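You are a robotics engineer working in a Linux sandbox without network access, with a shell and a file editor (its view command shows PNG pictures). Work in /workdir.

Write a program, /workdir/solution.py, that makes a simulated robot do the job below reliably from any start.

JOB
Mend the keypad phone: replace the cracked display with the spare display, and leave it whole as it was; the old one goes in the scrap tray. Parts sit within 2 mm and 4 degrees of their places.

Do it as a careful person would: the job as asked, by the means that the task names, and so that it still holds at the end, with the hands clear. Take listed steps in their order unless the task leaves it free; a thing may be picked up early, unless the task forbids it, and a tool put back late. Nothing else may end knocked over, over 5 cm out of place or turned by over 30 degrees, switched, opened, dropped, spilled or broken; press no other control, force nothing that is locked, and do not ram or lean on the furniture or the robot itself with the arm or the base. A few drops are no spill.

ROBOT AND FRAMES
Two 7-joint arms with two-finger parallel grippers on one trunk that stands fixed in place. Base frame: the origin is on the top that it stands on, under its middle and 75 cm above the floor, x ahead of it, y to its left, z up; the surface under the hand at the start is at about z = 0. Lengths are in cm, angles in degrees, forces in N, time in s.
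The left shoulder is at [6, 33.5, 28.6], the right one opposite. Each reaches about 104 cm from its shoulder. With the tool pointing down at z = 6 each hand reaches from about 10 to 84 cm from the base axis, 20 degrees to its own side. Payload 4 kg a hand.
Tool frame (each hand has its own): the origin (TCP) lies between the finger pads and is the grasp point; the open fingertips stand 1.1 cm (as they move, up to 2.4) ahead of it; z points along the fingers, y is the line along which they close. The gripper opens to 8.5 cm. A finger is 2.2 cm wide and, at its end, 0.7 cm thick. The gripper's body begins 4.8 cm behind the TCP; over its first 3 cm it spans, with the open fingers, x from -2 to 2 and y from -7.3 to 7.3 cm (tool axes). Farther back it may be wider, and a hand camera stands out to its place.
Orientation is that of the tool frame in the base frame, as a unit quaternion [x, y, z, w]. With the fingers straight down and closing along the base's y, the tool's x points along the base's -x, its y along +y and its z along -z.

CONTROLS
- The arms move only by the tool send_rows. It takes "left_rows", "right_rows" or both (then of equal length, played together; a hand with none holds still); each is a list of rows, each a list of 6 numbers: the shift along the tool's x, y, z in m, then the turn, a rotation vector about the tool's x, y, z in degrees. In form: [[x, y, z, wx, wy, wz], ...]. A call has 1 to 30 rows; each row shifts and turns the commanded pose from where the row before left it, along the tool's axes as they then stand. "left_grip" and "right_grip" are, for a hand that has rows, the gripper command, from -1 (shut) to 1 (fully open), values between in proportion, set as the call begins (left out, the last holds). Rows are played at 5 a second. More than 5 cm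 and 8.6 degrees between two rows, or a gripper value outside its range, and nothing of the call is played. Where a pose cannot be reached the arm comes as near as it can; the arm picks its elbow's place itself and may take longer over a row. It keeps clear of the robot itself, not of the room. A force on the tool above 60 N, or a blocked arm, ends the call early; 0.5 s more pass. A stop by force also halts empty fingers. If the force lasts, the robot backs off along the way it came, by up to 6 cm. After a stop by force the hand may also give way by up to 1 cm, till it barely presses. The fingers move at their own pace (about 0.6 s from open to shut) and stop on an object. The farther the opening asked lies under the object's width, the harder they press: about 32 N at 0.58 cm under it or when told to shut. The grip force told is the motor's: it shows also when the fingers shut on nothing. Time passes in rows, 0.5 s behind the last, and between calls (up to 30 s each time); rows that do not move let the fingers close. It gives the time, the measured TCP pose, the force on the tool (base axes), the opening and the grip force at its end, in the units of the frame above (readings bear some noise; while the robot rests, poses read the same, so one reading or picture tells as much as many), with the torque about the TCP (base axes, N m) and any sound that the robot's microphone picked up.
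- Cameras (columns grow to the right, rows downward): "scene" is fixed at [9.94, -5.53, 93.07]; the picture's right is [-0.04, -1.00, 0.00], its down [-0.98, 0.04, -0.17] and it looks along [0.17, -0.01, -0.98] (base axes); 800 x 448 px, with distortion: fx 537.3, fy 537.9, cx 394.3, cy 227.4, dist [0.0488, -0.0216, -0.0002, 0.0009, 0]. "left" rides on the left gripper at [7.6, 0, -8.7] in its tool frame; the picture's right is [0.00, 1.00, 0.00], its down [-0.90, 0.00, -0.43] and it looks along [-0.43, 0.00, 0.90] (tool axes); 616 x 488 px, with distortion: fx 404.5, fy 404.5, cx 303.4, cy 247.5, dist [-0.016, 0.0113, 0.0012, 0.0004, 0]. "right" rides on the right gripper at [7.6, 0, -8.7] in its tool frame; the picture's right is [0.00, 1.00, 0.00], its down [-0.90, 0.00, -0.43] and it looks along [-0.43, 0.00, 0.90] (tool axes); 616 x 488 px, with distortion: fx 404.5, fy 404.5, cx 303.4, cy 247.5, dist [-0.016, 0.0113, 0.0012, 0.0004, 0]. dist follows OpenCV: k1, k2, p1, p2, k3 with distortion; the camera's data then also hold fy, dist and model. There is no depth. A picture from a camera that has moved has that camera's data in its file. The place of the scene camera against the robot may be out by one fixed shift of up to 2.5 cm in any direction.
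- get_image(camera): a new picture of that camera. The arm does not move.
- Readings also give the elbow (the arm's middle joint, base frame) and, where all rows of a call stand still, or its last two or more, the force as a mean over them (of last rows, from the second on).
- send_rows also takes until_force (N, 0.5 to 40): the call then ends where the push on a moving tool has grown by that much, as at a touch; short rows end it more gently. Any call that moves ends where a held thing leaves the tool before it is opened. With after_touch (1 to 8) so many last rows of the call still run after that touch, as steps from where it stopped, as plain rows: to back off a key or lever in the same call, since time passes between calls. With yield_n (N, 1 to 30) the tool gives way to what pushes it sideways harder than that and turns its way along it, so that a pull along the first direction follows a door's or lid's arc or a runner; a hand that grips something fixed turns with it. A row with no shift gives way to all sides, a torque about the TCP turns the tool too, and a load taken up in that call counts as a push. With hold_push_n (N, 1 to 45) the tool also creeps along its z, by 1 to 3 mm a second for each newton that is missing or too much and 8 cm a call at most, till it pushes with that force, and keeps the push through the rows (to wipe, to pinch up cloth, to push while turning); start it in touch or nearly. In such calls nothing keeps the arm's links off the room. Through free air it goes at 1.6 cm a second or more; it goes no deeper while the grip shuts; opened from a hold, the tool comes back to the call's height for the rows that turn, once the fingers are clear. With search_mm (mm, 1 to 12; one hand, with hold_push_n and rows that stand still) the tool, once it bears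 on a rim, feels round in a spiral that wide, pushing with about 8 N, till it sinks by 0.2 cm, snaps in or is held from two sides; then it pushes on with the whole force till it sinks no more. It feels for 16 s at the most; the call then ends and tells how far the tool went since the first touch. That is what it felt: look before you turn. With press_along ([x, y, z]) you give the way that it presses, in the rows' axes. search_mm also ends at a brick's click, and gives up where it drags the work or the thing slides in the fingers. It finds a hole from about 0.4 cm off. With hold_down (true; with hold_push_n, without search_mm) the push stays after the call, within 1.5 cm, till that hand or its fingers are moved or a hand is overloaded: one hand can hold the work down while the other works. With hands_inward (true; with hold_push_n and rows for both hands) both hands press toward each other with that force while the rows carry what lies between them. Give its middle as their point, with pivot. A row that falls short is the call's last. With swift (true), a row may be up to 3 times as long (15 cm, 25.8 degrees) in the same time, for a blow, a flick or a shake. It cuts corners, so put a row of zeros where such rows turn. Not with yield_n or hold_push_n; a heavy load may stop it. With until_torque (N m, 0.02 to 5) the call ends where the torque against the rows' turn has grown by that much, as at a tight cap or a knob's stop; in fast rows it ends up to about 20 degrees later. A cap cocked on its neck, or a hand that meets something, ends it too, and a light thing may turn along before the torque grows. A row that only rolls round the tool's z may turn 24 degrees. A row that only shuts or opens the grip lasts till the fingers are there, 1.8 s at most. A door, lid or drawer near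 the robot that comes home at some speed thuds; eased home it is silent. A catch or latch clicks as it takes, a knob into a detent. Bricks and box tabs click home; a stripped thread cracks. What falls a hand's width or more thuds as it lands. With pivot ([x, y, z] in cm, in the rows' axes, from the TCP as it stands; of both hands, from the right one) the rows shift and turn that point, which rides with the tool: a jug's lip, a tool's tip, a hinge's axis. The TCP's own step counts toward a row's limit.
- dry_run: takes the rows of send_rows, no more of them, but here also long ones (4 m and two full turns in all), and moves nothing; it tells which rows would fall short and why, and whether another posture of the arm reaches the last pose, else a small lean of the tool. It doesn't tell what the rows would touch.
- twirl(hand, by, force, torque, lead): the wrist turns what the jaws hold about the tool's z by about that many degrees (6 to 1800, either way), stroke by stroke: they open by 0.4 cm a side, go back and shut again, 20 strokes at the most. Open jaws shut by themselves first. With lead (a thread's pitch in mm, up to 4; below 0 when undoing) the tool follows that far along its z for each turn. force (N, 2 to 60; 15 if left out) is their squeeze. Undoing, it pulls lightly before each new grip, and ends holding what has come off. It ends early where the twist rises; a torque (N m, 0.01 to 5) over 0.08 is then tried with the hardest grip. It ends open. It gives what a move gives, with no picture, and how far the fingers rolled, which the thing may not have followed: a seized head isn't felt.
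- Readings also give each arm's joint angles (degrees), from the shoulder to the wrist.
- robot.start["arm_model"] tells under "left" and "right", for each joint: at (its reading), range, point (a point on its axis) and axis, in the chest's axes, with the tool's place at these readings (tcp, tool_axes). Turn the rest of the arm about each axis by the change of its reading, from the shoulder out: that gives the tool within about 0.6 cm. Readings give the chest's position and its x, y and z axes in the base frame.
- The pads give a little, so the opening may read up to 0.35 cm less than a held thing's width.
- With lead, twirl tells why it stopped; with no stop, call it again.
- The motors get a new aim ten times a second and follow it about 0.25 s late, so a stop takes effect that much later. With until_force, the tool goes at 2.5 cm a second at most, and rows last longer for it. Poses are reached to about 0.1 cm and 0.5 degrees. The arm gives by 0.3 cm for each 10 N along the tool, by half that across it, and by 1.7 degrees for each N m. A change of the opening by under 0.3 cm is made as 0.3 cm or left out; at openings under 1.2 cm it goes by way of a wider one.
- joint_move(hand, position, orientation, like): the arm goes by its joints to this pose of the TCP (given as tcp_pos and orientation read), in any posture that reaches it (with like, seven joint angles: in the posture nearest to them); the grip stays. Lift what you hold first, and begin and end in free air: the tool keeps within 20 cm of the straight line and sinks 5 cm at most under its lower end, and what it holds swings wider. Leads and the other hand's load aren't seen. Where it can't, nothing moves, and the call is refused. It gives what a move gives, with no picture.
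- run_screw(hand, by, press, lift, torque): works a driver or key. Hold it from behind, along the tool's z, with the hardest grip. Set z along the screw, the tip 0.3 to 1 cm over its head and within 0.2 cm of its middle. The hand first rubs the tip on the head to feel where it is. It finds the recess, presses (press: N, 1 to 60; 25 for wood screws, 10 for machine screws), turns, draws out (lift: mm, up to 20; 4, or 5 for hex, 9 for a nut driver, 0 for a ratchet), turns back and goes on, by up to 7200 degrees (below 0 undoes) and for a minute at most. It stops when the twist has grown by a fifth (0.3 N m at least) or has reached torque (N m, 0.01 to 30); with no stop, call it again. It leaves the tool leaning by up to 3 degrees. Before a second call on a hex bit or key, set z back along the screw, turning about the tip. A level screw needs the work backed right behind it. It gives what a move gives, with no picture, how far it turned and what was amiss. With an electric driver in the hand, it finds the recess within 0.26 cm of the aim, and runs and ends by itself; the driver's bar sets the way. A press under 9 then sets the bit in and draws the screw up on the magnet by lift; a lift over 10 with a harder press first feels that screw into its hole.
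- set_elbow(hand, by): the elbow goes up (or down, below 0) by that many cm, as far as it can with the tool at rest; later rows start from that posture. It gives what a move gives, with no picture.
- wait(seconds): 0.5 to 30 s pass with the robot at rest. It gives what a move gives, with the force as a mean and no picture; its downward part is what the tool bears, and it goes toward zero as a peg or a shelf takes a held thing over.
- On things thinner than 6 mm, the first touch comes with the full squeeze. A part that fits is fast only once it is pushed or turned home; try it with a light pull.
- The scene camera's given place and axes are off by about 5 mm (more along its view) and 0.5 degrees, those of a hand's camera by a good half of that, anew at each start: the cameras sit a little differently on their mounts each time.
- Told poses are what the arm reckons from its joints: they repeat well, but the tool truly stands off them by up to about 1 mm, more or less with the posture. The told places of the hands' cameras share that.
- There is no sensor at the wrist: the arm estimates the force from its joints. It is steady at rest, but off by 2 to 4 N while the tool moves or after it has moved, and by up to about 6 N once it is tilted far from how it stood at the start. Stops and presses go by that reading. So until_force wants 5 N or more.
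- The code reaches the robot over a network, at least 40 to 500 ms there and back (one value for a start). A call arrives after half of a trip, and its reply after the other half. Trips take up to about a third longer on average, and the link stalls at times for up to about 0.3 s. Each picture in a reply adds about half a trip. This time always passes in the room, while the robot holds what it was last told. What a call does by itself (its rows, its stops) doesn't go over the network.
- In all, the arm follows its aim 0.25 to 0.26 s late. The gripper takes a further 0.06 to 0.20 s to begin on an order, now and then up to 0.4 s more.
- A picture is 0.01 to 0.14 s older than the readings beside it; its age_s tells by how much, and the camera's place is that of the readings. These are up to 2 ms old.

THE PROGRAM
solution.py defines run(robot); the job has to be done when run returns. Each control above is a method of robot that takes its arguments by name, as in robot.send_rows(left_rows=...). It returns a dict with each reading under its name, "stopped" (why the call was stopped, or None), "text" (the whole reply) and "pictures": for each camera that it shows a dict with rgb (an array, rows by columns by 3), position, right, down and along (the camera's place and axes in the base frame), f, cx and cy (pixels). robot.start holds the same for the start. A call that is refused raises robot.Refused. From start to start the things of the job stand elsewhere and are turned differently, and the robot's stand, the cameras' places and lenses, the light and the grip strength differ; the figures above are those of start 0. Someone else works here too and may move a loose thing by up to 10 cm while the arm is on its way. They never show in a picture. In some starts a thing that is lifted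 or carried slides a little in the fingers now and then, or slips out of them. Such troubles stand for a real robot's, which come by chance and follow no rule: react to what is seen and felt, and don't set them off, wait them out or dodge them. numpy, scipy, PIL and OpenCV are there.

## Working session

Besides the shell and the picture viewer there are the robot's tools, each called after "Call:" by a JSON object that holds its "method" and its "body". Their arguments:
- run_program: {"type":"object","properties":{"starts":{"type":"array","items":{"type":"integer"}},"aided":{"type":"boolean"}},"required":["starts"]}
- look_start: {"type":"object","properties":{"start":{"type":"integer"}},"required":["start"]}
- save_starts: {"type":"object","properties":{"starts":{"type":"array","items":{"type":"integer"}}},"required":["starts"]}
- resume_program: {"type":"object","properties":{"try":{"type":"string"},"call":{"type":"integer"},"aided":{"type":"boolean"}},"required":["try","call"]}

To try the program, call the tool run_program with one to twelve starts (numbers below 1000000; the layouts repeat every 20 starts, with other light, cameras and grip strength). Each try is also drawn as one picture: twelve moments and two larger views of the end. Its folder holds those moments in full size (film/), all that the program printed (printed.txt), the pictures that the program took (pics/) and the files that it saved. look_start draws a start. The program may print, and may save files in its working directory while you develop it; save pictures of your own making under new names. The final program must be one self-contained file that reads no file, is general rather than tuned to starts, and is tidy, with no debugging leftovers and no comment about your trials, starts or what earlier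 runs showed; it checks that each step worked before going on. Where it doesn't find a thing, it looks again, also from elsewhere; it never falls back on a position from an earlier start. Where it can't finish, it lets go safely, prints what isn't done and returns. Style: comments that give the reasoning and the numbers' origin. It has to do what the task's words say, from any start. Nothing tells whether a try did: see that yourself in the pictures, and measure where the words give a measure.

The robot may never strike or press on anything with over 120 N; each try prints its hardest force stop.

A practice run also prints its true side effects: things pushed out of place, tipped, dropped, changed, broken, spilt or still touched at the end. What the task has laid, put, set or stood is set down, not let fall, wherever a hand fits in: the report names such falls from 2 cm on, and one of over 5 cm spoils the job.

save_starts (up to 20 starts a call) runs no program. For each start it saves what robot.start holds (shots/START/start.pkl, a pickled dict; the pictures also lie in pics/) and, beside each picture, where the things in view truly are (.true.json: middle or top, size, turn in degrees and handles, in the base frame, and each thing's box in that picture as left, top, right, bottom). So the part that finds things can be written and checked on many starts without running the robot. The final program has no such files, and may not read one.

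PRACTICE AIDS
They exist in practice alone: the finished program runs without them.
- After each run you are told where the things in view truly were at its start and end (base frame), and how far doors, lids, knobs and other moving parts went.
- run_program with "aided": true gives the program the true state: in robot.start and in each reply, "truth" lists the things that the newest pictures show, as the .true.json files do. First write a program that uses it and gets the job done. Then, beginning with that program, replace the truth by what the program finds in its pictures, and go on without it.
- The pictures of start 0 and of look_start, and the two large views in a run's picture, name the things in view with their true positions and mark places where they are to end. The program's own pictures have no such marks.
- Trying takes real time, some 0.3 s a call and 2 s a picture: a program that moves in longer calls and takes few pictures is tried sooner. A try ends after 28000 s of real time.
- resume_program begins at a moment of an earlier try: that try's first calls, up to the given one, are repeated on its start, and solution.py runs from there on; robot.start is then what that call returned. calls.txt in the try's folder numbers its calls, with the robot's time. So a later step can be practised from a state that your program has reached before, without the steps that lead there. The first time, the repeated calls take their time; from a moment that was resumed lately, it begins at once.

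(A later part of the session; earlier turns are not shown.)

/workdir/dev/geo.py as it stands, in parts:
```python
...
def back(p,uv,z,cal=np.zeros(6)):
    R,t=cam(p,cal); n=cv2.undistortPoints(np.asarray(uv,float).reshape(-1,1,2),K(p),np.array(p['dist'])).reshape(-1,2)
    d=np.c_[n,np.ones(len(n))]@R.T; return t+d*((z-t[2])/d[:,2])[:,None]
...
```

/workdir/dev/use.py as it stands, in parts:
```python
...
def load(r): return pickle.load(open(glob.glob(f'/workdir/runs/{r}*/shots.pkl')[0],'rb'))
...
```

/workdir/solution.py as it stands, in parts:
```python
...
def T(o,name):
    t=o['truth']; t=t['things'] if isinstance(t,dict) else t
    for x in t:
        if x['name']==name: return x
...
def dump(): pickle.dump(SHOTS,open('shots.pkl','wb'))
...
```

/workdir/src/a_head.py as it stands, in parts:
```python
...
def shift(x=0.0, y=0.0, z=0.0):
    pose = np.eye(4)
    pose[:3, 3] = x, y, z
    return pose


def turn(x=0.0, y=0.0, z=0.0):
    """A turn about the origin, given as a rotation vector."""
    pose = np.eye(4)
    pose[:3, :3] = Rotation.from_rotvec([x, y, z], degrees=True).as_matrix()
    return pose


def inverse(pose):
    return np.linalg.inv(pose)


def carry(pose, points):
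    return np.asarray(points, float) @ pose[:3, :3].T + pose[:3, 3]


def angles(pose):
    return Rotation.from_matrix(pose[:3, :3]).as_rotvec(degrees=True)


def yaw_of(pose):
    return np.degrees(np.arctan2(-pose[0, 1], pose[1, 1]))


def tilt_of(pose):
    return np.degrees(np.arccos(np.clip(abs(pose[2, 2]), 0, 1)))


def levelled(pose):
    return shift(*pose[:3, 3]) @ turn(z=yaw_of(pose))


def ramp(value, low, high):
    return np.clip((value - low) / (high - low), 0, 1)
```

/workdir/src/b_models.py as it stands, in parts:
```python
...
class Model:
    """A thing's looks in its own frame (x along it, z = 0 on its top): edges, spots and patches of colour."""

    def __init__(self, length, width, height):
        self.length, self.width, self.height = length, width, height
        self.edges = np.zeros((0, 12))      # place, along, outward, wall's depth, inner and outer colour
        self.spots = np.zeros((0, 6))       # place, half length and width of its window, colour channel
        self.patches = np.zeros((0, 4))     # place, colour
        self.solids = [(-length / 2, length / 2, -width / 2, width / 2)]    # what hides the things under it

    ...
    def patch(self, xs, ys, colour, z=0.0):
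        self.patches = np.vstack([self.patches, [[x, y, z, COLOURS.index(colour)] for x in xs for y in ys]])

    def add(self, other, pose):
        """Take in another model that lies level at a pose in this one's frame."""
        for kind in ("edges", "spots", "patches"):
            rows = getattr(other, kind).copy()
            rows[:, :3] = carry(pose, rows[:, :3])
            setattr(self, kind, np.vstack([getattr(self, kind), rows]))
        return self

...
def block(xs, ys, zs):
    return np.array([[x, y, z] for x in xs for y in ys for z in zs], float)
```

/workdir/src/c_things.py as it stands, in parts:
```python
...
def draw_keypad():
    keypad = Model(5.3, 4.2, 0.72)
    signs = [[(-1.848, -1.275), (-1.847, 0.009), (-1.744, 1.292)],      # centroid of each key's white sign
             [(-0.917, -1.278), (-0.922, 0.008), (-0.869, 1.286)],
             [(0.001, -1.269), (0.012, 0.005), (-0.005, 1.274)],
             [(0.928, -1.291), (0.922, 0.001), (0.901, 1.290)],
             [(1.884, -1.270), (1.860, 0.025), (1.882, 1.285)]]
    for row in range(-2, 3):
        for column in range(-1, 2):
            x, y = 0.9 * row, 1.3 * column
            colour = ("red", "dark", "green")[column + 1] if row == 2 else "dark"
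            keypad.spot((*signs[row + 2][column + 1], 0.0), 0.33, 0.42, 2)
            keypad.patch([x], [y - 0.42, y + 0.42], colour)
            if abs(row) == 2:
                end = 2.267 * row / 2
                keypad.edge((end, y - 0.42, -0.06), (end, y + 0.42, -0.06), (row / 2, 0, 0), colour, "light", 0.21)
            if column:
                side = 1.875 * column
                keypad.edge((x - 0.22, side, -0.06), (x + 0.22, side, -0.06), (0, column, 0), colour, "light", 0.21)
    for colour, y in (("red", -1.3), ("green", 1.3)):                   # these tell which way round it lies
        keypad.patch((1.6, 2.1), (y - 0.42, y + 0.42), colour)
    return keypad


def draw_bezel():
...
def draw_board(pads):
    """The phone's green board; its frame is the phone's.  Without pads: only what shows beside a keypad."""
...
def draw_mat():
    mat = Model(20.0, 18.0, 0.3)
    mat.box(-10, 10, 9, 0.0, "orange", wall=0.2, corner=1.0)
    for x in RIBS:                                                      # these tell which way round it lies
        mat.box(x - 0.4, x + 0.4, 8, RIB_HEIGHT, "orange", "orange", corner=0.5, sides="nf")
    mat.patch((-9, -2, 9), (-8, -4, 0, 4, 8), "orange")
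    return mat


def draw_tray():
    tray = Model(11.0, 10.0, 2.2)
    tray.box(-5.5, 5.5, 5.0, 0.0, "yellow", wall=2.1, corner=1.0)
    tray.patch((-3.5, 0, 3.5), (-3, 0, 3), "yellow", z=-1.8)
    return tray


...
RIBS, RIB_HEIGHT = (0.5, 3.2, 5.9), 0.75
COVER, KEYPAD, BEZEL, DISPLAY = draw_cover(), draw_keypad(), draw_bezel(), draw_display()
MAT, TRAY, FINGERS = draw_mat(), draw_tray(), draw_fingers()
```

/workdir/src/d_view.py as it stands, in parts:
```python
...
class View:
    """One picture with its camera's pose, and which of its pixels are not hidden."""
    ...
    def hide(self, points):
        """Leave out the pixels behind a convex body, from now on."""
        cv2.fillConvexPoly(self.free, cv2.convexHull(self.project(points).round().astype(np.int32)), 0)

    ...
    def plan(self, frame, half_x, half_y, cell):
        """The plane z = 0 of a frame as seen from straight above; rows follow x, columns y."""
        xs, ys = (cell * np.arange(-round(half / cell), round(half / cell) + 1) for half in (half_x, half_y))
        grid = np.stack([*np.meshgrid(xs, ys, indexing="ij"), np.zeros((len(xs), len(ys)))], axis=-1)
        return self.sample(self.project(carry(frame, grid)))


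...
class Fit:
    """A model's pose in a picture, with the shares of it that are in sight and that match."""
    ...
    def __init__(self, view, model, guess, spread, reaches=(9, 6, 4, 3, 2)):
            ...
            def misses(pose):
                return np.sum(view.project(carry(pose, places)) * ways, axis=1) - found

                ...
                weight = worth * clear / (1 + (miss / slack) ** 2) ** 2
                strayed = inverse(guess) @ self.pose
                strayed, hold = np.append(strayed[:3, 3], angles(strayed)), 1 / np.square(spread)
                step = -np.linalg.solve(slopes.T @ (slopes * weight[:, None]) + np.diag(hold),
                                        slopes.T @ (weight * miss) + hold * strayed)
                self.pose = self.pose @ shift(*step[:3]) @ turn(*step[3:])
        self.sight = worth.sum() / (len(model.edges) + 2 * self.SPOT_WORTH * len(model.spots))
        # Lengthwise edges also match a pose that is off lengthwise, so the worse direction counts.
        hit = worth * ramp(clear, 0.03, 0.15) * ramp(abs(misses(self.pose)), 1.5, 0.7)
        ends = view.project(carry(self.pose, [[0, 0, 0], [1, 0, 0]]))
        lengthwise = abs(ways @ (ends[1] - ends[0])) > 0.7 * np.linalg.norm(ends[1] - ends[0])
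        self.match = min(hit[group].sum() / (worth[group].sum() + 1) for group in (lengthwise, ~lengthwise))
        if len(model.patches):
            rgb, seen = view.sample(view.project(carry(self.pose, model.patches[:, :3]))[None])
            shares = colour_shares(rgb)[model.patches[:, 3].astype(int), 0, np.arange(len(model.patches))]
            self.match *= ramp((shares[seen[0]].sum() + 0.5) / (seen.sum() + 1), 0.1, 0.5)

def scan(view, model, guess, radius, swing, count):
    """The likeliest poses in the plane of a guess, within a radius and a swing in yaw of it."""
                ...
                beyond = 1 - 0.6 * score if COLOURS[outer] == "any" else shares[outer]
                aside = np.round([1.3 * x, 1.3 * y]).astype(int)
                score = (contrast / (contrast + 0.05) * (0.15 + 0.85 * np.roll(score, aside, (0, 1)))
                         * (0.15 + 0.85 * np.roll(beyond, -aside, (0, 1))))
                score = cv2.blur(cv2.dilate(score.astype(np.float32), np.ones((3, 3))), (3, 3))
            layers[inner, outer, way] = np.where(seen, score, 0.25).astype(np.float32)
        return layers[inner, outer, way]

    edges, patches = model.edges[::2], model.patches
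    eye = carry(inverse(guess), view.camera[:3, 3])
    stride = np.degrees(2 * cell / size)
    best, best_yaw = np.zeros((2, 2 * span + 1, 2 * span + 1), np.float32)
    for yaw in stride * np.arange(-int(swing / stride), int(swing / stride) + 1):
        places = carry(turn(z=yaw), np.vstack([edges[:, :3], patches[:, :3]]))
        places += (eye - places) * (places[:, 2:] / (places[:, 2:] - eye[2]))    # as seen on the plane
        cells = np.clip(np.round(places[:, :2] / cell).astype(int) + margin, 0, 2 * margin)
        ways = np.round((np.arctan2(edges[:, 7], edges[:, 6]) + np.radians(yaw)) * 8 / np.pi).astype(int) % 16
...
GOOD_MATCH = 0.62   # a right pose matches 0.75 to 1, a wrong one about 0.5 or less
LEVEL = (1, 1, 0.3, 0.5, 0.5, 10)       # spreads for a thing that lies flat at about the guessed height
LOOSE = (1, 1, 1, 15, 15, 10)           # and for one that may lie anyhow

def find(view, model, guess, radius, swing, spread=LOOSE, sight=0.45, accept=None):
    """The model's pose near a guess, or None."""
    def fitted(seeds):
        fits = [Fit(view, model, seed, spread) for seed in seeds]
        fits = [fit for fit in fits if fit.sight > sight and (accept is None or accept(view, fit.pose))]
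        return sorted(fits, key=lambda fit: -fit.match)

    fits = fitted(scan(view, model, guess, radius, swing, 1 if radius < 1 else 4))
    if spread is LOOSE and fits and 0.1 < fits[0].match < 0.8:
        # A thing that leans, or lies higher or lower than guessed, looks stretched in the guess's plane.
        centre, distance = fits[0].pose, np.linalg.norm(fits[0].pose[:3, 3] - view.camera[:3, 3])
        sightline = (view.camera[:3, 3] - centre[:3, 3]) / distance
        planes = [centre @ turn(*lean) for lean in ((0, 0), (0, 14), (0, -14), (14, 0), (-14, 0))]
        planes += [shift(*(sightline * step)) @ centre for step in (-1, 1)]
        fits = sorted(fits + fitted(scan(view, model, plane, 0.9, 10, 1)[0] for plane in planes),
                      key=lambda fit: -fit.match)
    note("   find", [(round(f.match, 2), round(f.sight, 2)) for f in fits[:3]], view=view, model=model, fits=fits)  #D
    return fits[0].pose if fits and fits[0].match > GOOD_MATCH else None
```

View /tmp/a.png

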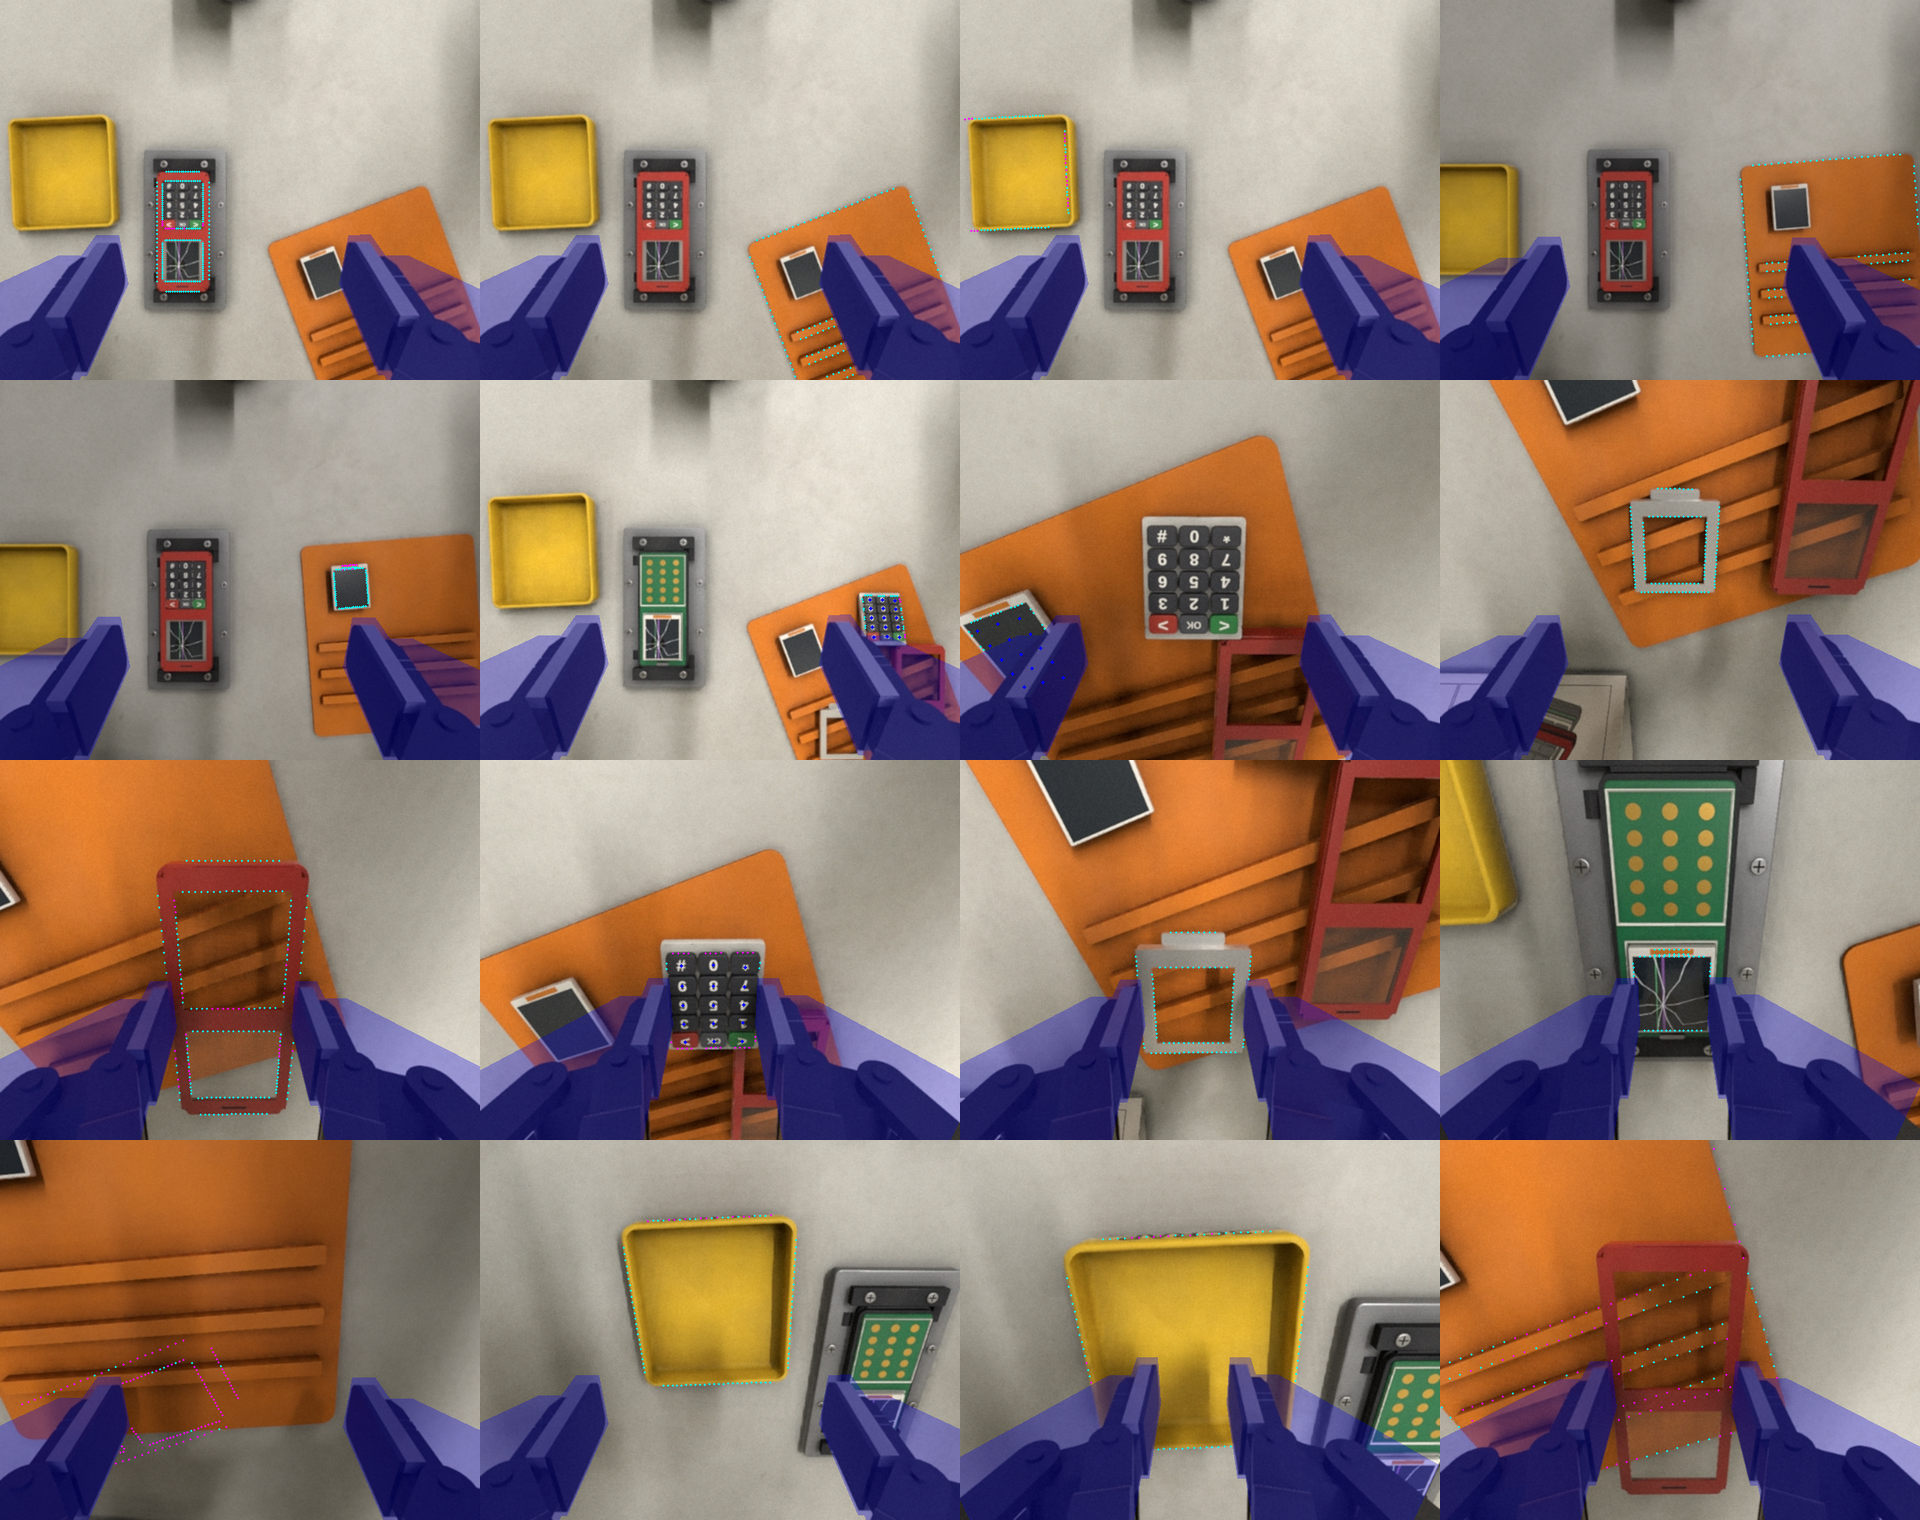

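```bash
cd /workdir; python3 - <<'E'
s=open('src/b_models.py').read()
s=s.replace('''    def __init__(self, length, width, height):
        self.length, self.width, self.height = length, width, height
''','''    def __init__(self, length, width, height, slack=1.5):
        self.length, self.width, self.height = length, width, height
        self.slack = slack                  # px by which a true edge may miss the drawn one
''')
open('src/b_models.py','w').write(s)
s=open('src/c_things.py').read()
s=s.replace('Model(20.0, 18.0, 0.3)','Model(20.0, 18.0, 0.3, slack=3)').replace('Model(11.0, 10.0, 2.2)','Model(11.0, 10.0, 2.2, slack=5)')
s=s.replace('''        keypad.patch((1.6, 2.1), (y - 0.42, y + 0.42), colour)
''','''        keypad.patch((1.6, 2.1), (y - 0.42, y + 0.42), colour)
    keypad.patch((-2.47, 2.55), (-1.6, -0.8, 0, 0.8, 1.6), "light", z=-0.38)        # its white base
    keypad.patch((-1.35, -0.45, 0.45, 1.35), (-2.02, 2.02), "light", z=-0.38)
''')
open('src/c_things.py','w').write(s)
s=open('src/d_view.py').read()
s=s.replace("ramp(abs(misses(self.pose)), 1.5, 0.7)","ramp(abs(misses(self.pose)), model.slack, model.slack / 2)")
s=s.replace("edges, patches = model.edges[::2], model.patches","edges, patches = model.edges[::1 + len(model.edges) // 70], model.patches")
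s=s[:s.index('def find(')]+'''def find(view, model, guess, radius, swing, spread=LOOSE, sight=0.45, rises=(0,), accept=None):
    """The model's pose near a guess (or that much higher), or None."""
    def fitted(seeds):
        fits = [Fit(view, model, seed, spread) for seed in seeds]
        return [fit for fit in fits if fit.sight > sight and (accept is None or accept(view, fit.pose))]

    def rank(fit):
        return fit.match + 0.2 * fit.sight

    count = 1 if radius < 1 else 3
    seeds = [scan(view, model, shift(z=rise) @ guess, radius, swing, count) for rise in rises]
    fits = sorted(fitted(sum(seeds, [])), key=rank, reverse=True)
    if spread is LOOSE and not (fits and fits[0].match > 0.75):
        # A thing that leans, or lies higher or lower than guessed, looks stretched in the guess's plane.
        planes = []
        for centre in [fit.pose for fit in fits[:1] if fit.match > 0.25] + [poses[0] for poses in seeds]:
            sightline = view.camera[:3, 3] - centre[:3, 3]
            planes += [centre @ turn(*lean) for lean in ((0, 15), (0, -15), (15, 0), (-15, 0))]
            planes += [shift(*(sightline * step)) @ centre for step in (-0.06, 0.06)]
        fits += fitted(scan(view, model, plane, 0.9, 10, 1)[0] for plane in planes)
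    fits.sort(key=rank, reverse=True)
    note("    find", [f"{f.match:.2f}/{f.sight:.2f}" for f in fits[:3]], view=view, model=model, fits=fits)  #D
    return fits[0].pose if fits and fits[0].match > GOOD_MATCH else None


def crack_share(view, pose):
    """The share of a display's screen that thin bright lines cover."""
    rgb, seen = view.plan(pose @ shift(0.15), 1.6, 1.3, 0.04)
    lines = cv2.morphologyEx(rgb.max(axis=2), cv2.MORPH_TOPHAT, np.ones((9, 9)))
    return np.sum((lines > 0.12) & seen) / (seen.sum() + 1)


def is_bare(view, pose, half_x, half_y):
    """Whether a rectangle is in sight and of one even colour; soft shadows don't count."""
    rgb, seen = view.plan(pose, half_x, half_y, 0.1)
    rgb = np.log(cv2.GaussianBlur(rgb, (0, 0), 1.5).clip(0) + 0.1)
    return seen.all() and np.linalg.norm(np.gradient(rgb, axis=(0, 1)), axis=0).max() < 0.04


'''
open('src/d_view.py','w').write(s)
E
cat > src/e_hand.py <<'E'
# ------------------------------------------------------------------ the hand

class Trouble(Exception):
    """A step went wrong; another attempt may put it right."""


DOWN = turn(y=180)      # fingers straight down, closing along y, the camera on the robot's side
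OPEN = 8.5
TOUCH = 6.0             # the arm's force reading is off by up to 4 N while it moves


def tip_reach(width):
    """How far the fingertips stand ahead of the TCP at an opening (measured by touching the table)."""
    return np.interp(width, [0, 2, 3.6, 4.2, 5, 6, 7, OPEN], [2.44, 2.44, 2.32, 2.25, 2.11, 1.92, 1.66, 1.1])


def apart(a, b):
    """The distance and the angle between two poses."""
    between = inverse(a) @ b
    return np.linalg.norm(between[:3, 3]), np.linalg.norm(angles(between))


class Hand:
    def __init__(self, robot, side):
        self.robot, self.side = robot, side
        self.load = None        # the part that it holds
        self.hold = None        # and that part's pose in the tool frame
        self.heard = ""
        self.read(robot.start)
        self.mount = inverse(self.tool) @ View(robot.start["pictures"][side]).camera

    def read(self, reply):
        self.tool = shift(*reply[self.side + "_tcp_pos"])
        self.tool[:3, :3] = Rotation.from_quat(reply[self.side + "_orientation"]).as_matrix()
        self.width = reply[self.side + "_grip_width"]
        self.squeeze = reply[self.side + "_finger_force"]
        self.force = np.array(reply[self.side + "_ft_force"])
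        self.stopped = reply["stopped"] or ""
        self.heard += " ".join(line for line in reply["text"].splitlines() if line.startswith("heard"))
        if self.load and not self.grips(self.load):
            part, self.load = self.load, None
            part.pose, part.sure = self.tool @ self.hold, False
            raise Trouble(f"the {part.name} slipped out of the fingers")

    def grips(self, part):
        """Empty fingers close on to the opening asked, and stop pressing."""
        return self.squeeze > 5 and self.width > part.width - 0.4

    def send(self, rows, **options):
        try:
            self.read(self.robot.send_rows(**{self.side + "_rows": rows}, **options))
        except self.robot.Refused as refusal:
            raise Trouble(f"a move was refused: {refusal}")

    def rows(self, target, step):
        """A straight way from the measured pose to a target; a row may go 5 cm and 8.6 degrees."""
        way = inverse(self.tool) @ target
        distance, angle = apart(self.tool, target)
        count = max(1, int(np.ceil(distance / step)), int(np.ceil(angle / 8)))
        spin = angles(way) / count
        return [[*map(float, carry(turn(*(-i * spin)), way[:3, 3]) / count / 100), *map(float, spin)]
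                for i in range(count)]

    def move(self, target, step=4.0, touch=None, width=None):
        """One go toward a target; with touch, it ends at that much added force.  Tells if it was stopped."""
        options = {} if touch is None else {"until_force": touch}
        if width is not None:
            options[self.side + "_grip"] = 2 * width / OPEN - 1
        rows = self.rows(target, step)
        for first in range(0, len(rows), 30):
            self.send(rows[first:first + 30], **options)
            if self.stopped:
                note("    stopped:", self.stopped[-70:], self.tool[:3, 3], self.force) if "as much" not in self.stopped else 0  #D
                return True
        return False

    def go(self, target, step=4.0, within=0.3, width=None):
        """Move through free air and make sure of arriving."""
        for _ in range(4):
            stopped = self.move(target, step, width=width)
            distance, angle = apart(self.tool, target)
            if distance < within and angle < 2:
                return
            if stopped and "left the tool" not in self.stopped:
                break
        if distance > 0.4 or angle > 2:
            raise Trouble(f"the hand ended {distance:.1f} cm and {angle:.0f} degrees short of its aim")

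    def set_width(self, width):
        self.send([[0.0] * 6], **{self.side + "_grip": 2 * width / OPEN - 1})

    def reaches(self, target):
        try:
            return "every row" in self.robot.dry_run(**{self.side + "_rows": self.rows(target, 4.0)[:30]})["text"]
        except self.robot.Refused:
            return False

    def lifted(self, pose, floor, width=OPEN):
        """A tool pose, raised as far as needed for the fingertips and the load to be above a floor."""
        width = min(width, self.width)
        points = block((-1.1, 1.1), (-width / 2 - 0.7, width / 2 + 0.7), [tip_reach(width)])
        if self.load:
            points = np.vstack([points, carry(self.hold, self.load.model.corners())])
        return shift(z=max(0.0, floor - carry(pose, points)[:, 2].min())) @ pose

    def rise(self, floor, width=OPEN, step=4.0):
        above = self.lifted(self.tool, floor, width)
        if apart(self.tool, above)[0] > 0.15:
            self.go(above, step)

    def travel(self, target, floor, width=None):
        """Up, then across to a target (or to above it), keeping over a floor; the opening changes on the way."""
        narrowest = OPEN if width is None else width
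        self.rise(floor, narrowest)
        self.go(self.lifted(target, floor, narrowest), width=width)

    def look(self):
        picture = self.robot.get_image(camera=self.side)["pictures"][self.side]
        view = View(picture, self.tool @ self.mount)
        tip, half = tip_reach(self.width), self.width / 2
        for side in (-1, 1):        # the pads, and the links behind them
            view.hide(carry(self.tool, block((-1.13, 1.13), side * (half + np.array([0, 0.8])), (tip, tip - 3.8))))
            view.hide(carry(self.tool, np.vstack([
                block((-0.8, 0.8), side * (half + np.array([0.3, 1.6])), [tip - 1]),
                block((-1.7, 1.1), side * (half + np.array([0.3, 3.2])), [tip - 6])])))
        note(view=view, hand=self)  #D
        return view

    def calibrate(self):
        """The camera sits up to 7 mm off its told place.  Its picture of the open fingers tells how."""
        view = View(self.look().picture, self.tool @ self.mount)
        fit = Fit(view, FINGERS, self.tool, (0.5, 0.5, 0.5, 0.1, 0.1, 0.1), (24, 16, 10, 6, 4, 3, 2))
        note("  calibrate", show(inverse(self.tool) @ fit.pose), round(fit.match, 2))  #D
        if fit.match > 0.75:
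            self.mount = inverse(fit.pose) @ view.camera
        return fit.match > 0.75


E
cat > src/f_job.py <<'E'
# ------------------------------------------------------------------ the job

class Part:
    def __init__(self, name, model, seat, width, opening, depth, play, presser=None, accept=None):
        self.name, self.model, self.accept = name, model, accept
        self.seat = shift(seat[0], 0, seat[1])      # its pose on the board
        self.width, self.opening = width, opening   # where it is gripped, and the opening that goes round it
        self.depth = depth                          # how far under its top the fingertips go
        self.play = play                            # how far off it may be and still go onto its seat
        self.presser = presser                      # if it snaps on: the opening that puts a fingertip on each side
        self.pose, self.sure = None, False          # where it was last, and whether it should still be there
        self.seated = True
        self.misses = 0                             # failed grips in a row

    def grip(self, along=0.0, deeper=0.0):
        """The tool's pose in the part's frame while it holds it."""
        return shift(along, 0, tip_reach(self.width) - self.depth - deeper) @ DOWN

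    def offset(self, pose):
        """For a pose in the phone's frame: its worst corner's sideways miss of the seat, and its height over it."""
        corners = self.model.corners()[::2]
        errors = carry(inverse(self.seat) @ pose, corners) - corners
        return abs(errors[:, :2]).max(), errors[:, 2].mean()


CRACKED = 0.03          # cracks cover about a tenth of the broken screen
BOARD_HEIGHT = 1.95     # over the table
CARRY, HOVER = 3.3, 4.2     # the phone's keys, the highest things about, are 2.7 high; a fall from here is short
ATTEMPTS = 8
SHOULDER = np.array([6.0, 33.5])
# Points on the table to look at, one after the other, for a thing that is not where it was.
OUTLOOKS = [(28, 0), (26, 18), (26, -20), (38, 10), (38, -16), (16, 8), (16, -12), (30, 32)]


class Job:
    def __init__(self, robot):
        self.robot, self.hand = robot, Hand(robot, "left")
        # The keypad is held by its keys, just above its thin base; the displays at their very foot,
        # since the rounded fingertips ride over an edge that they overlap by less than 2 mm.
        self.cover = Part("cover", COVER, (0, 0.639), 5.0, 6.0, 0.60, 0.10, presser=4.2)
        self.keypad = Part("keypad", KEYPAD, (-2.606, 0.746), 3.7, 4.7, 0.30, 0.06)
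        self.bezel = Part("bezel", BEZEL, (2.696, 0.443), 4.3, 5.1, 0.34, 0.07, presser=3.3)
        self.cracked = Part("cracked display", DISPLAY, (2.707, 0.388), 3.6, 4.15, 0.38, 0.06,
                            accept=lambda view, pose: crack_share(view, pose) > CRACKED)
        self.spare = Part("spare display", DISPLAY, (2.707, 0.388), 3.6, 4.4, 0.38, 0.06,
                          accept=lambda view, pose: crack_share(view, pose) < CRACKED)
        self.spare.seated = False
        self.parts = [self.cover, self.keypad, self.bezel, self.cracked, self.spare]
        self.phone = self.mat = self.tray = None
        self.table = 0.0
        self.overviews = []     # pictures from high up, to tell bare places by
        self.taken = []         # places that turned out not to be free

    def steps(self):
        yield "find the phone, the mat and the tray", self.get_ready
        for part in (self.cover, self.keypad, self.bezel):
            yield f"take off the {part.name}", lambda part=part: self.take_off(part)
        yield "put the cracked display in the scrap tray", self.scrap
        for part in (self.spare, self.bezel, self.keypad, self.cover):
            yield f"fit the {part.name}", lambda part=part: self.put_in(part)

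    # ---- looking

    def overview(self, point, distance):
        """A picture of a point on the table from that far above, or None where the arm can't get there."""
        # The camera is 7.6 short of the TCP and 8.7 over it; at 17 degrees the point shows above the fingers.
        target = shift(min(point[0] + 7.6 - 0.3 * distance, 38), point[1], self.table + distance - 8.7) @ DOWN
        self.hand.rise(self.table + 8)
        if not self.hand.reaches(target):
            return None
        self.hand.go(target, within=1, width=OPEN)
        self.overviews.append(self.hand.look())
        return self.overviews[-1]

    def seek(self, name, model, near, tops, **options):
        """Look for a thing: round where it was, from two heights, and then all over the table."""
        looks = [] if near is None else [(near[:2, 3], 19, 11), (near[:2, 3], 30, 18)]
        for point, distance, radius in looks + [(point, 32, 20) for point in OUTLOOKS]:
            view = self.overview(point, distance)
            pose = None if view is None else find(view, model, shift(*point, self.table), radius, 180,
                                                  rises=tops, **options)
            if pose is not None and -0.7 < pose[2, 3] - self.table < 5 and tilt_of(pose) < 50:
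                return pose
        raise Trouble(f"the {name} is nowhere to be seen")

    def seek_part(self, part):
        # It may lie on the table or the mat, on the ribs or the fixture's plate, or on the phone.
        tops = part.model.height + np.array([0.15, 1.05, 2.1])
        part.pose = self.seek(part.name, part.model, part.pose, tops, accept=part.accept)
        part.sure = True

    def seek_level(self, name, model, near):
        """A big flat thing seen in part can be mistaken, so it gets a second look from right above."""
        rough = self.seek(name, model, near, [model.height], spread=LEVEL, sight=0.25)
        return levelled(self.seek(name, model, rough, [model.height], spread=LEVEL, sight=0.5))

    def locate(self, part):
        """Bring the open hand over a part and measure where it lies; gives the picture."""
        for _ in range(5):
            if not part.sure:
                self.seek_part(part)
            top = carry(part.pose, part.model.corners())[:, 2].max()
            self.hand.travel(levelled(part.pose) @ part.grip(), max(self.table + HOVER, top + 1), part.opening)
            view = self.hand.look()
            pose = find(view, part.model, part.pose, 2.0, 15, accept=part.accept)
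            part.sure = pose is not None
            if part.sure:
                distance, angle = apart(pose, part.pose)
                part.pose = pose
                note("  located", part.name, show(pose), truth=part.name)  #D
                if distance < 0.6 and angle < 5:
                    return view
        raise Trouble(f"the {part.name} can't be made out from close by")

    def watch_load(self):
        """Measure how the held part lies in the fingers now; gives the picture."""
        hand = self.hand
        view = hand.look()
        pose = find(view, hand.load.model, hand.tool @ hand.hold, 0.9, 6)
        if pose is None:
            pose = find(view, hand.load.model, hand.tool @ hand.hold, 3.0, 30, rises=(0, -0.8))
        if pose is None:
            raise Trouble(f"the {hand.load.name} can't be made out in the fingers")
        hand.hold, hand.load.pose = inverse(hand.tool) @ pose, pose
        note("  hold", show(hand.load.grip() @ hand.hold), hand.width, truth=hand.load.name)  #D
        return view

    def watch_phone(self, view, part):
        """Measure the phone in the picture that shows a part over it; gives the part's pose on the phone.

        The phone has a few mm of play in its fixture, so only the phone's own features will do."""
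        for near, far, right, left in part.model.solids:
            view.hide(carry(part.pose, block((near, far), (right, left), (-part.model.height / 2, 0))))
        model = draw_board(pads=not self.keypad.seated)
        for under in (self.bezel, self.keypad):
            if under.seated:
                model.add(under.model, under.seat)
        pose = find(view, model, levelled(self.phone), 0.7, 3, LEVEL, sight=0.15)
        if pose is None:
            raise Trouble(f"the phone can't be made out under the {part.name}")
        self.phone = pose
        note("  on phone", show(inverse(part.seat) @ inverse(pose) @ part.pose), np.round(part.offset(inverse(pose) @ part.pose), 3), "phone", show(pose))  #D
        return inverse(pose) @ part.pose

    # ---- picking up and setting down

    def pick(self, part):
        hand = self.hand
        if hand.load is not part:
            self.locate(part)
            # Small tilts are the fit's noise.  After a failed grip, try it a little elsewhere.
            pose = part.pose if tilt_of(part.pose) > 3 else levelled(part.pose)
            along, deeper = [(0, 0), (0, 0.07), (-0.2, -0.05), (0.2, 0.12)][part.misses % 4]
            grip = part.grip(along * part.model.length, deeper)
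            part.misses += 1
            hand.go(pose @ shift(z=part.depth + 0.4) @ grip, step=1.0, within=0.1)
            for _ in range(3):
                touched = hand.move(pose @ grip, step=0.15, touch=TOUCH)
                high = -(inverse(pose @ grip) @ hand.tool)[2, 3]
                if touched or abs(high) < 0.05:
                    break
            note("  at grip", show(inverse(pose @ grip) @ hand.tool), touched, hand.force)  #D
            if high > 0.25:
                raise Trouble(f"a finger landed on something beside the {part.name}")
            hand.set_width(part.width - 0.75)       # 0.6 under its width gives the full squeeze
            note("  gripped", hand.width, hand.squeeze, hand.force)  #D
            if not hand.grips(part) or hand.width > part.width + 0.3:
                hand.set_width(part.opening)
                raise Trouble(f"the fingers closed badly on the {part.name}")
            hand.load, hand.hold = part, inverse(hand.tool) @ part.pose
            part.seated, part.misses = False, 0
            hand.move(shift(z=1.0) @ hand.tool, step=0.25)      # slowly: a snapped part lets go with a jerk
        hand.rise(self.table + CARRY)
        self.watch_load()

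    def release(self):
        part, self.hand.load = self.hand.load, None
        part.pose, part.sure = self.hand.tool @ self.hand.hold, True
        self.hand.set_width(part.opening)

    def lower(self, place):
        """Lower the load till it rests, at a pose; tells whether that was at the height expected."""
        hand = self.hand
        target = place @ inverse(hand.hold)
        touched = hand.move(shift(z=0.5) @ target, step=0.4, touch=TOUCH)
        touched = touched or hand.move(shift(z=-0.6) @ target, step=0.12, touch=TOUCH)
        note("  lowered", touched, show(inverse(place) @ hand.tool @ hand.hold), hand.force)  #D
        return touched and abs(hand.tool[2, 3] - target[2, 3]) < 0.25

    def free_place(self, part):
        """Where a part can wait: on the mat if there is room in reach, or else on the table by the phone."""
        # On the ribs a short part lies across two of them.  The pale bezel shows badly on the table.
        rib_x = RIBS[1] if part is self.cover else (RIBS[1] + RIBS[2]) / 2
        ribs = [self.mat @ shift(rib_x, y, RIB_HEIGHT) for y in (4.6, 3, -4.6, -3, 1.5, -1.5)]
        flat = [self.mat @ shift(x, y) for y in (3.5, 1.5, -1.5, -4.5) for x in (-6.3, -4)]
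        level = shift(*self.phone[:2, 3], self.table) @ turn(z=yaw_of(self.phone))
        table = sorted((level @ shift(x, y) for x in range(-16, 11, 2) for y in range(-20, 25, 2)),
                       key=lambda pose: apart(pose, level)[0])
        groups = [flat, table, ribs] if part is self.keypad else [ribs, flat, table]
        blocked = [outline(level, 9.5, 4.5), outline(self.tray, 6.5, 6)] + self.taken    # the fixture, the tray
        blocked += [outline(other.pose, other.model.length / 2, other.model.width / 2)
                    for other in self.parts if other is not part and other.pose is not None]
        half_x, half_y = part.model.length / 2 + 0.7, part.model.width / 2 + 1.7      # room for the fingers
        for group in groups:
            for ground in group:
                shape = outline(ground, half_x, half_y)
                place = ground @ shift(z=part.model.height)
                # The upright hand can't come nearer to the shoulder than about 22.
                if (np.linalg.norm(ground[:2, 3] - SHOULDER) > 23.5 and ground[0, 3] > 11
                        and not any(cv2.intersectConvexConvex(shape, other)[0] > 0 for other in blocked)
                        and (group is not table or any(is_bare(view, ground, half_x, half_y) for view in self.overviews))
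                        and self.hand.reaches(place @ inverse(self.hand.hold))):
                    return place
        raise Trouble(f"there is no free place for the {part.name}")

    def stow(self, part):
        hand = self.hand
        place = self.free_place(part)
        hand.travel(place @ inverse(hand.hold), self.table + CARRY)
        self.watch_load()
        hand.travel(place @ inverse(hand.hold), self.table + CARRY)
        if not self.lower(place):
            self.taken.append(outline(place, 1, 1))
            raise Trouble(f"the place for the {part.name} was not free")
        self.release()
        self.locate(part)

    # ---- the steps

    def get_ready(self):
        # The hands start close over the standing leaflet (26.5 high): up first, then back.
        for hand, y in ((Hand(self.robot, "right"), -42), (self.hand, 5)):
            hand.rise(33)
            hand.go(shift(28, y, max(hand.tool[2, 3], 34)) @ DOWN, within=1, width=OPEN)
        if not any(self.overview(point, 32) and self.hand.calibrate() for point in OUTLOOKS):
            raise Trouble("the fingers can't be made out")
        self.overviews = []
        self.seek_part(self.cover)
        self.mat = self.seek_level("parts mat", MAT, None)
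        self.seek_part_on_mat()
        self.tray = self.seek_level("scrap tray", TRAY, None)
        self.locate(self.cover)
        self.phone = levelled(self.cover.pose) @ inverse(self.cover.seat)
        self.table = self.phone[2, 3] - BOARD_HEIGHT
        for part in self.parts[1:4]:
            part.pose, part.sure = self.phone @ part.seat, True
        note("mat", show(self.mat), "tray", show(self.tray), "spare", show(self.spare.pose), "table", self.table)  #D

    def seek_part_on_mat(self):
        self.spare.pose = self.mat @ shift(-5.5, -4.5)
        self.seek_part(self.spare)

    def take_off(self, part):
        self.pick(part)
        self.stow(part)

    def scrap(self):
        hand, part = self.hand, self.cracked
        if hand.load or not self.in_tray(part):
            self.pick(part)
            for _ in range(4):
                place = shift(*self.tray[:2, 3], self.table + 0.4 + part.model.height) @ turn(z=yaw_of(self.phone))
                hand.travel(place @ inverse(hand.hold), self.table + CARRY)
                tray = find(self.watch_load(), TRAY, self.tray, 11, 90, LEVEL, sight=0.2)
                if tray is None:
                    raise Trouble("the scrap tray is gone")
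                shifted, self.tray = apart(tray, self.tray)[0], levelled(tray)
                if shifted < 1:
                    break
            if not self.lower(place):
                raise Trouble("the display did not come to rest on the tray's floor")
            self.release()
        self.locate(part)
        if not self.in_tray(part):
            raise Trouble("the cracked display is not in the tray")

    def in_tray(self, part):
        return part.sure and abs(carry(inverse(self.tray) @ part.pose, part.model.corners())[:, :2]).max() < 5.2

    def put_in(self, part):
        hand = self.hand
        self.pick(part)
        hand.travel(self.phone @ part.seat @ inverse(hand.hold), self.table + CARRY)
        self.watch_phone(self.watch_load(), part)
        distance, angle = apart(part.grip() @ hand.hold, np.eye(4))
        if angle > 7 or distance > 0.25 * part.model.length or abs((part.grip() @ hand.hold)[2, 3]) > 0.2:
            self.stow(part)
            raise Trouble(f"the {part.name} has slid in the fingers; it needs a new grip")
        self.steer(part, 0.8, 0.12)
        for _ in range(4):
            self.steer(part, 0.32, part.play / 2)
            hand.move(self.phone @ part.seat @ shift(z=-0.3) @ inverse(hand.hold) if 0 else shift(z=-0.8) @ hand.tool, step=0.1, touch=TOUCH)
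            miss, height = part.offset(self.watch_phone(self.watch_load(), part))
            note("  touched", hand.force)  #D
            if miss < 0.9 * part.play and height < 0.25:
                break
            hand.move(shift(z=0.4) @ hand.tool)
        else:
            raise Trouble(f"the {part.name} won't go onto its seat")
        hand.heard = ""
        if part.presser:
            hand.move(shift(z=-1.2) @ hand.tool, step=0.1, touch=18)
            note("  pushed", hand.force, hand.heard, show(inverse(self.phone @ part.seat) @ hand.tool @ hand.hold))  #D
            self.ease_off()
        self.release()
        if part.presser:
            self.press(part)
        view = self.locate(part)
        pose = self.watch_phone(view, part)
        miss, height = part.offset(pose)
        if miss > 1.3 * part.play or abs(height) > 0.08 or tilt_of(pose) > 1.2:
            raise Trouble(f"the {part.name} is not down on its seat")
        part.seated, part.seat = True, levelled(pose) if part is self.keypad else part.seat

    def ease_off(self):
        self.hand.move(shift(z=0.03 * max(self.hand.force[2] - 5, 0)) @ self.hand.tool, step=0.2)
        note("  eased", self.hand.force)  #D

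    def steer(self, part, height, within):
        """Bring the held part square over its seat, at a height; the joints stick by about 0.4 mm, so it may take a few goes."""
        hand = self.hand
        for attempt in range(7):
            hand.move(self.phone @ part.seat @ shift(z=height) @ inverse(hand.hold), step=0.3, touch=8)
            miss, _ = part.offset(self.watch_phone(self.watch_load(), part))
            if miss < within * (1 + 0.1 * attempt):
                return

    def press(self, part):
        hand = self.hand
        top = part.pose @ shift(z=tip_reach(part.presser)) @ DOWN
        hand.go(shift(z=0.9) @ top, step=1.0)
        hand.set_width(part.presser)
        hand.go(shift(z=0.5) @ top, within=0.08)
        hand.move(shift(z=-0.5) @ top, step=0.1, touch=TOUCH)
        note("  press touch", hand.force, show(inverse(self.phone @ part.seat) @ hand.tool @ shift(z=tip_reach(hand.width)) @ DOWN))  #D
        hand.move(shift(z=-1.5) @ hand.tool, step=0.1, touch=22)
        note("  pressed", hand.force, hand.heard, show(inverse(self.phone @ part.seat) @ hand.tool @ shift(z=tip_reach(hand.width)) @ DOWN))  #D

    def withdraw(self):
        self.hand.rise(self.table + 8)
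        self.hand.go(shift(28, 15, 25) @ DOWN, within=1)


def outline(pose, half_x, half_y):
    corners = [(half_x, half_y, 0), (half_x, -half_y, 0), (-half_x, -half_y, 0), (-half_x, half_y, 0)]
    return carry(pose, corners)[:, :2].astype(np.float32)


def run(robot):
    job = Job(robot)
    for name, step in job.steps():
        for _ in range(ATTEMPTS):
            note("STEP", name)  #D
            try:
                step()
                break
            except Trouble as trouble:
                print(f"{name}: {trouble}")
        else:
            print("Not done:", name)
            break
    job.withdraw()
E
cat > dev/dbg.py <<'E'

# ---- development wrapper
import pickle, traceback
np.set_printoptions(precision=3,suppress=True,linewidth=220)
def show(T): return np.r_[T[:3,3],angles(T)].round(3)
REC=[]; STATE={'truth':None,'n':0,'t':0,'known':{}}
NAMES={'cover':'phone cover','bezel':'display bezel'}
def note(*a,view=None,hand=None,model=None,fits=None,truth=None):
    if hand is not None:
        REC.append(dict(pic=view.picture,camera=view.camera.copy(),tool=hand.tool.copy(),w=hand.width,free=view.free>0,truth=STATE['truth'],finds=[],call=STATE['n'])); return
    if fits is not None:
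        if REC: REC[-1]['finds'].append((next((k for k in('COVER','KEYPAD','BEZEL','DISPLAY','MAT','TRAY') if globals()[k] is model),'PHONE'),[(f.pose,f.match,f.sight) for f in fits[:3]]))
        a=(f'    #{len(REC)-1} c{STATE["n"]}',REC[-1]['finds'][-1][0],*a[1:])
    if truth and STATE['truth']:
        a+=tuple(f"TRUE {x['centre']} {x['yaw']+90:.0f} t{x['tilt']}" for x in STATE['truth'] if x['name']==NAMES.get(truth,truth))
    if a and a[0]=='STEP': a+=(f"[call {STATE['n']} t {STATE['t']}]",)
    print(*a)
class Spy:
    def __init__(s,r): s.r=r; s.start=r.start; s.Refused=r.Refused
    def __getattr__(s,k):
        f=getattr(s.r,k)
        def call(**kw):
            o=f(**kw); STATE['n']+=1; STATE['t']=o.get('t',STATE['t'])
            for l in o.get('text','').splitlines():
                if l.startswith('heard'): print('    <',l,'>')
            t=o.get('truth')
            if t is not None and k=='get_image':
                STATE['truth']=t=t['things'] if isinstance(t,dict) else t
                for x in t:
                    if x['name'] in('parts mat','scrap tray','leaflet'):
                        p=STATE['known'].get(x['name'])
                        if p and np.hypot(p[0]-x['centre'][0],p[1]-x['centre'][1])>.3: print('  !! MOVED',x['name'],p,x['centre'],x['yaw'])
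                        STATE['known'][x['name']]=x['centre']
            return o
        return call
_run=run
def run(robot):
    try: _run(Spy(robot))
    except Exception: traceback.print_exc(file=__import__('sys').stdout)
    for r in REC: r['free']=np.packbits(r['free'])
    pickle.dump(REC,open('rec.pkl','wb'))
    print('END calls',STATE['n'],'pictures',len(REC),'t',STATE['t'])
E
cat > dev/build.sh <<'E'
#!/bin/bash
cd /workdir
if [ "$1" = final ]; then cat src/[a-z]_*.py | grep -v '#D$' > solution.py; else cat src/[a-z]_*.py dev/dbg.py $1 > solution.py; fi
python3 -m py_compile solution.py && wc -l solution.py
E
chmod +x dev/build.sh; dev/build.sh; sed -i 's/rises=(0,)/rises=(0,)/' src/d_view.py; python3 dev/f8.py
```

```text
1024 solution.py
0 [28.815 -5.179  2.616 -0.276  0.107 -0.043] [(np.float64(0.95), np.float64(1.0)), (np.float64(0.53), np.float64(1.0)), (np.float64(0.51), np.float64(1.0))] 1.7
0 [36.6   15.028  0.121 -0.016  0.061 21.04 ] [(np.float64(0.97), np.float64(0.38)), (np.float64(0.82), np.float64(0.25)), (np.float64(0.13), np.float64(0.46))] 1.2
0 [ 23.064 -17.299   2.065   0.253   0.057   2.806] [(np.float64(0.98), np.float64(1.0)), (np.float64(0.9), np.float64(0.75)), (np.float64(0.48), np.float64(1.0))] 0.9
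0 [31.519 16.315  0.299  0.443  0.184  4.45 ] [(np.float64(0.97), np.float64(0.44)), (np.float64(0.71), np.float64(0.37))] 1.1
0 [26.359 11.431  1.516 -1.721 -0.42   4.378] [(np.float64(0.83), np.float64(1.0)), (np.float64(0.62), np.float64(1.0)), (np.float64(0.61), np.float64(1.0))] 0.4
84 None [(np.float64(0.57), np.float64(1.0)), (np.float64(0.52), np.float64(1.0)), (np.float64(0.47), np.float64(1.0)), (np.float64(0.46), np.float64(1.0))] 1.9
33 [ 29.789  17.073   1.627  -0.471 -14.03   -0.36 ] [(np.float64(0.98), np.float64(1.0)), (np.float64(0.98), np.float64(1.0)), (np.float64(0.98), np.float64(1.0)), (np.float64(0.81), np.float64(1.0))] 1.1
53 [41.688 12.915  1.396 -0.269 -0.043  0.039] [(np.float64(0.98), np.float64(1.0)), (np.float64(0.31), np.float64(1.0)), (np.float64(0.08), np.float64(1.0))] 0.3
13 [38.348 20.614  4.158 -0.29  -0.515 -0.238] [(np.float64(0.91), np.float64(0.93)), (np.float64(0.1), np.float64(0.8)), (np.float64(0.05), np.float64(0.94))] 0.1
32 [30.217 17.081  3.873 -0.976 -2.479  0.247] [(np.float64(0.8), np.float64(0.9)), (np.float64(0.79), np.float64(0.9)), (np.float64(0.78), np.float64(0.9)), (np.float64(0.73), np.float64(0.9))] 0.7
51 [41.752 12.992  3.882 -0.302  0.203  0.007] [(np.float64(0.98), np.float64(0.77)), (np.float64(0.46), np.float64(0.8)), (np.float64(0.14), np.float64(0.75))] 0.1
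74 [31.593 -5.005  2.258  0.076 -0.31   0.016] [(np.float64(0.86), np.float64(0.67)), (np.float64(0.66), np.float64(0.79)), (np.float64(0.2), np.float64(0.81))] 0.1
12 None [(np.float64(0.0), np.float64(0.59)), (np.float64(0.0), np.float64(0.56)), (np.float64(0.0), np.float64(0.55)), (np.float64(0.0), np.float64(0.5))] 0.8
77 [ 23.143 -17.089   1.998  -0.037   0.309   2.664] [(np.float64(0.96), np.float64(1.0)), (np.float64(0.46), np.float64(1.0)), (np.float64(0.29), np.float64(1.0))] 0.5
76 [ 23.206 -17.073   2.012  -0.024   0.581   2.736] [(np.float64(0.97), np.float64(0.71)), (np.float64(0.54), np.float64(0.6)), (np.float64(0.43), np.float64(0.69))] 0.4
13 [36.534 15.162  0.261  0.088 -0.131 20.053] [(np.float64(0.71), np.float64(0.54)), (np.float64(0.61), np.float64(0.57)), (np.float64(0.17), np.float64(0.65))] 0.5
```

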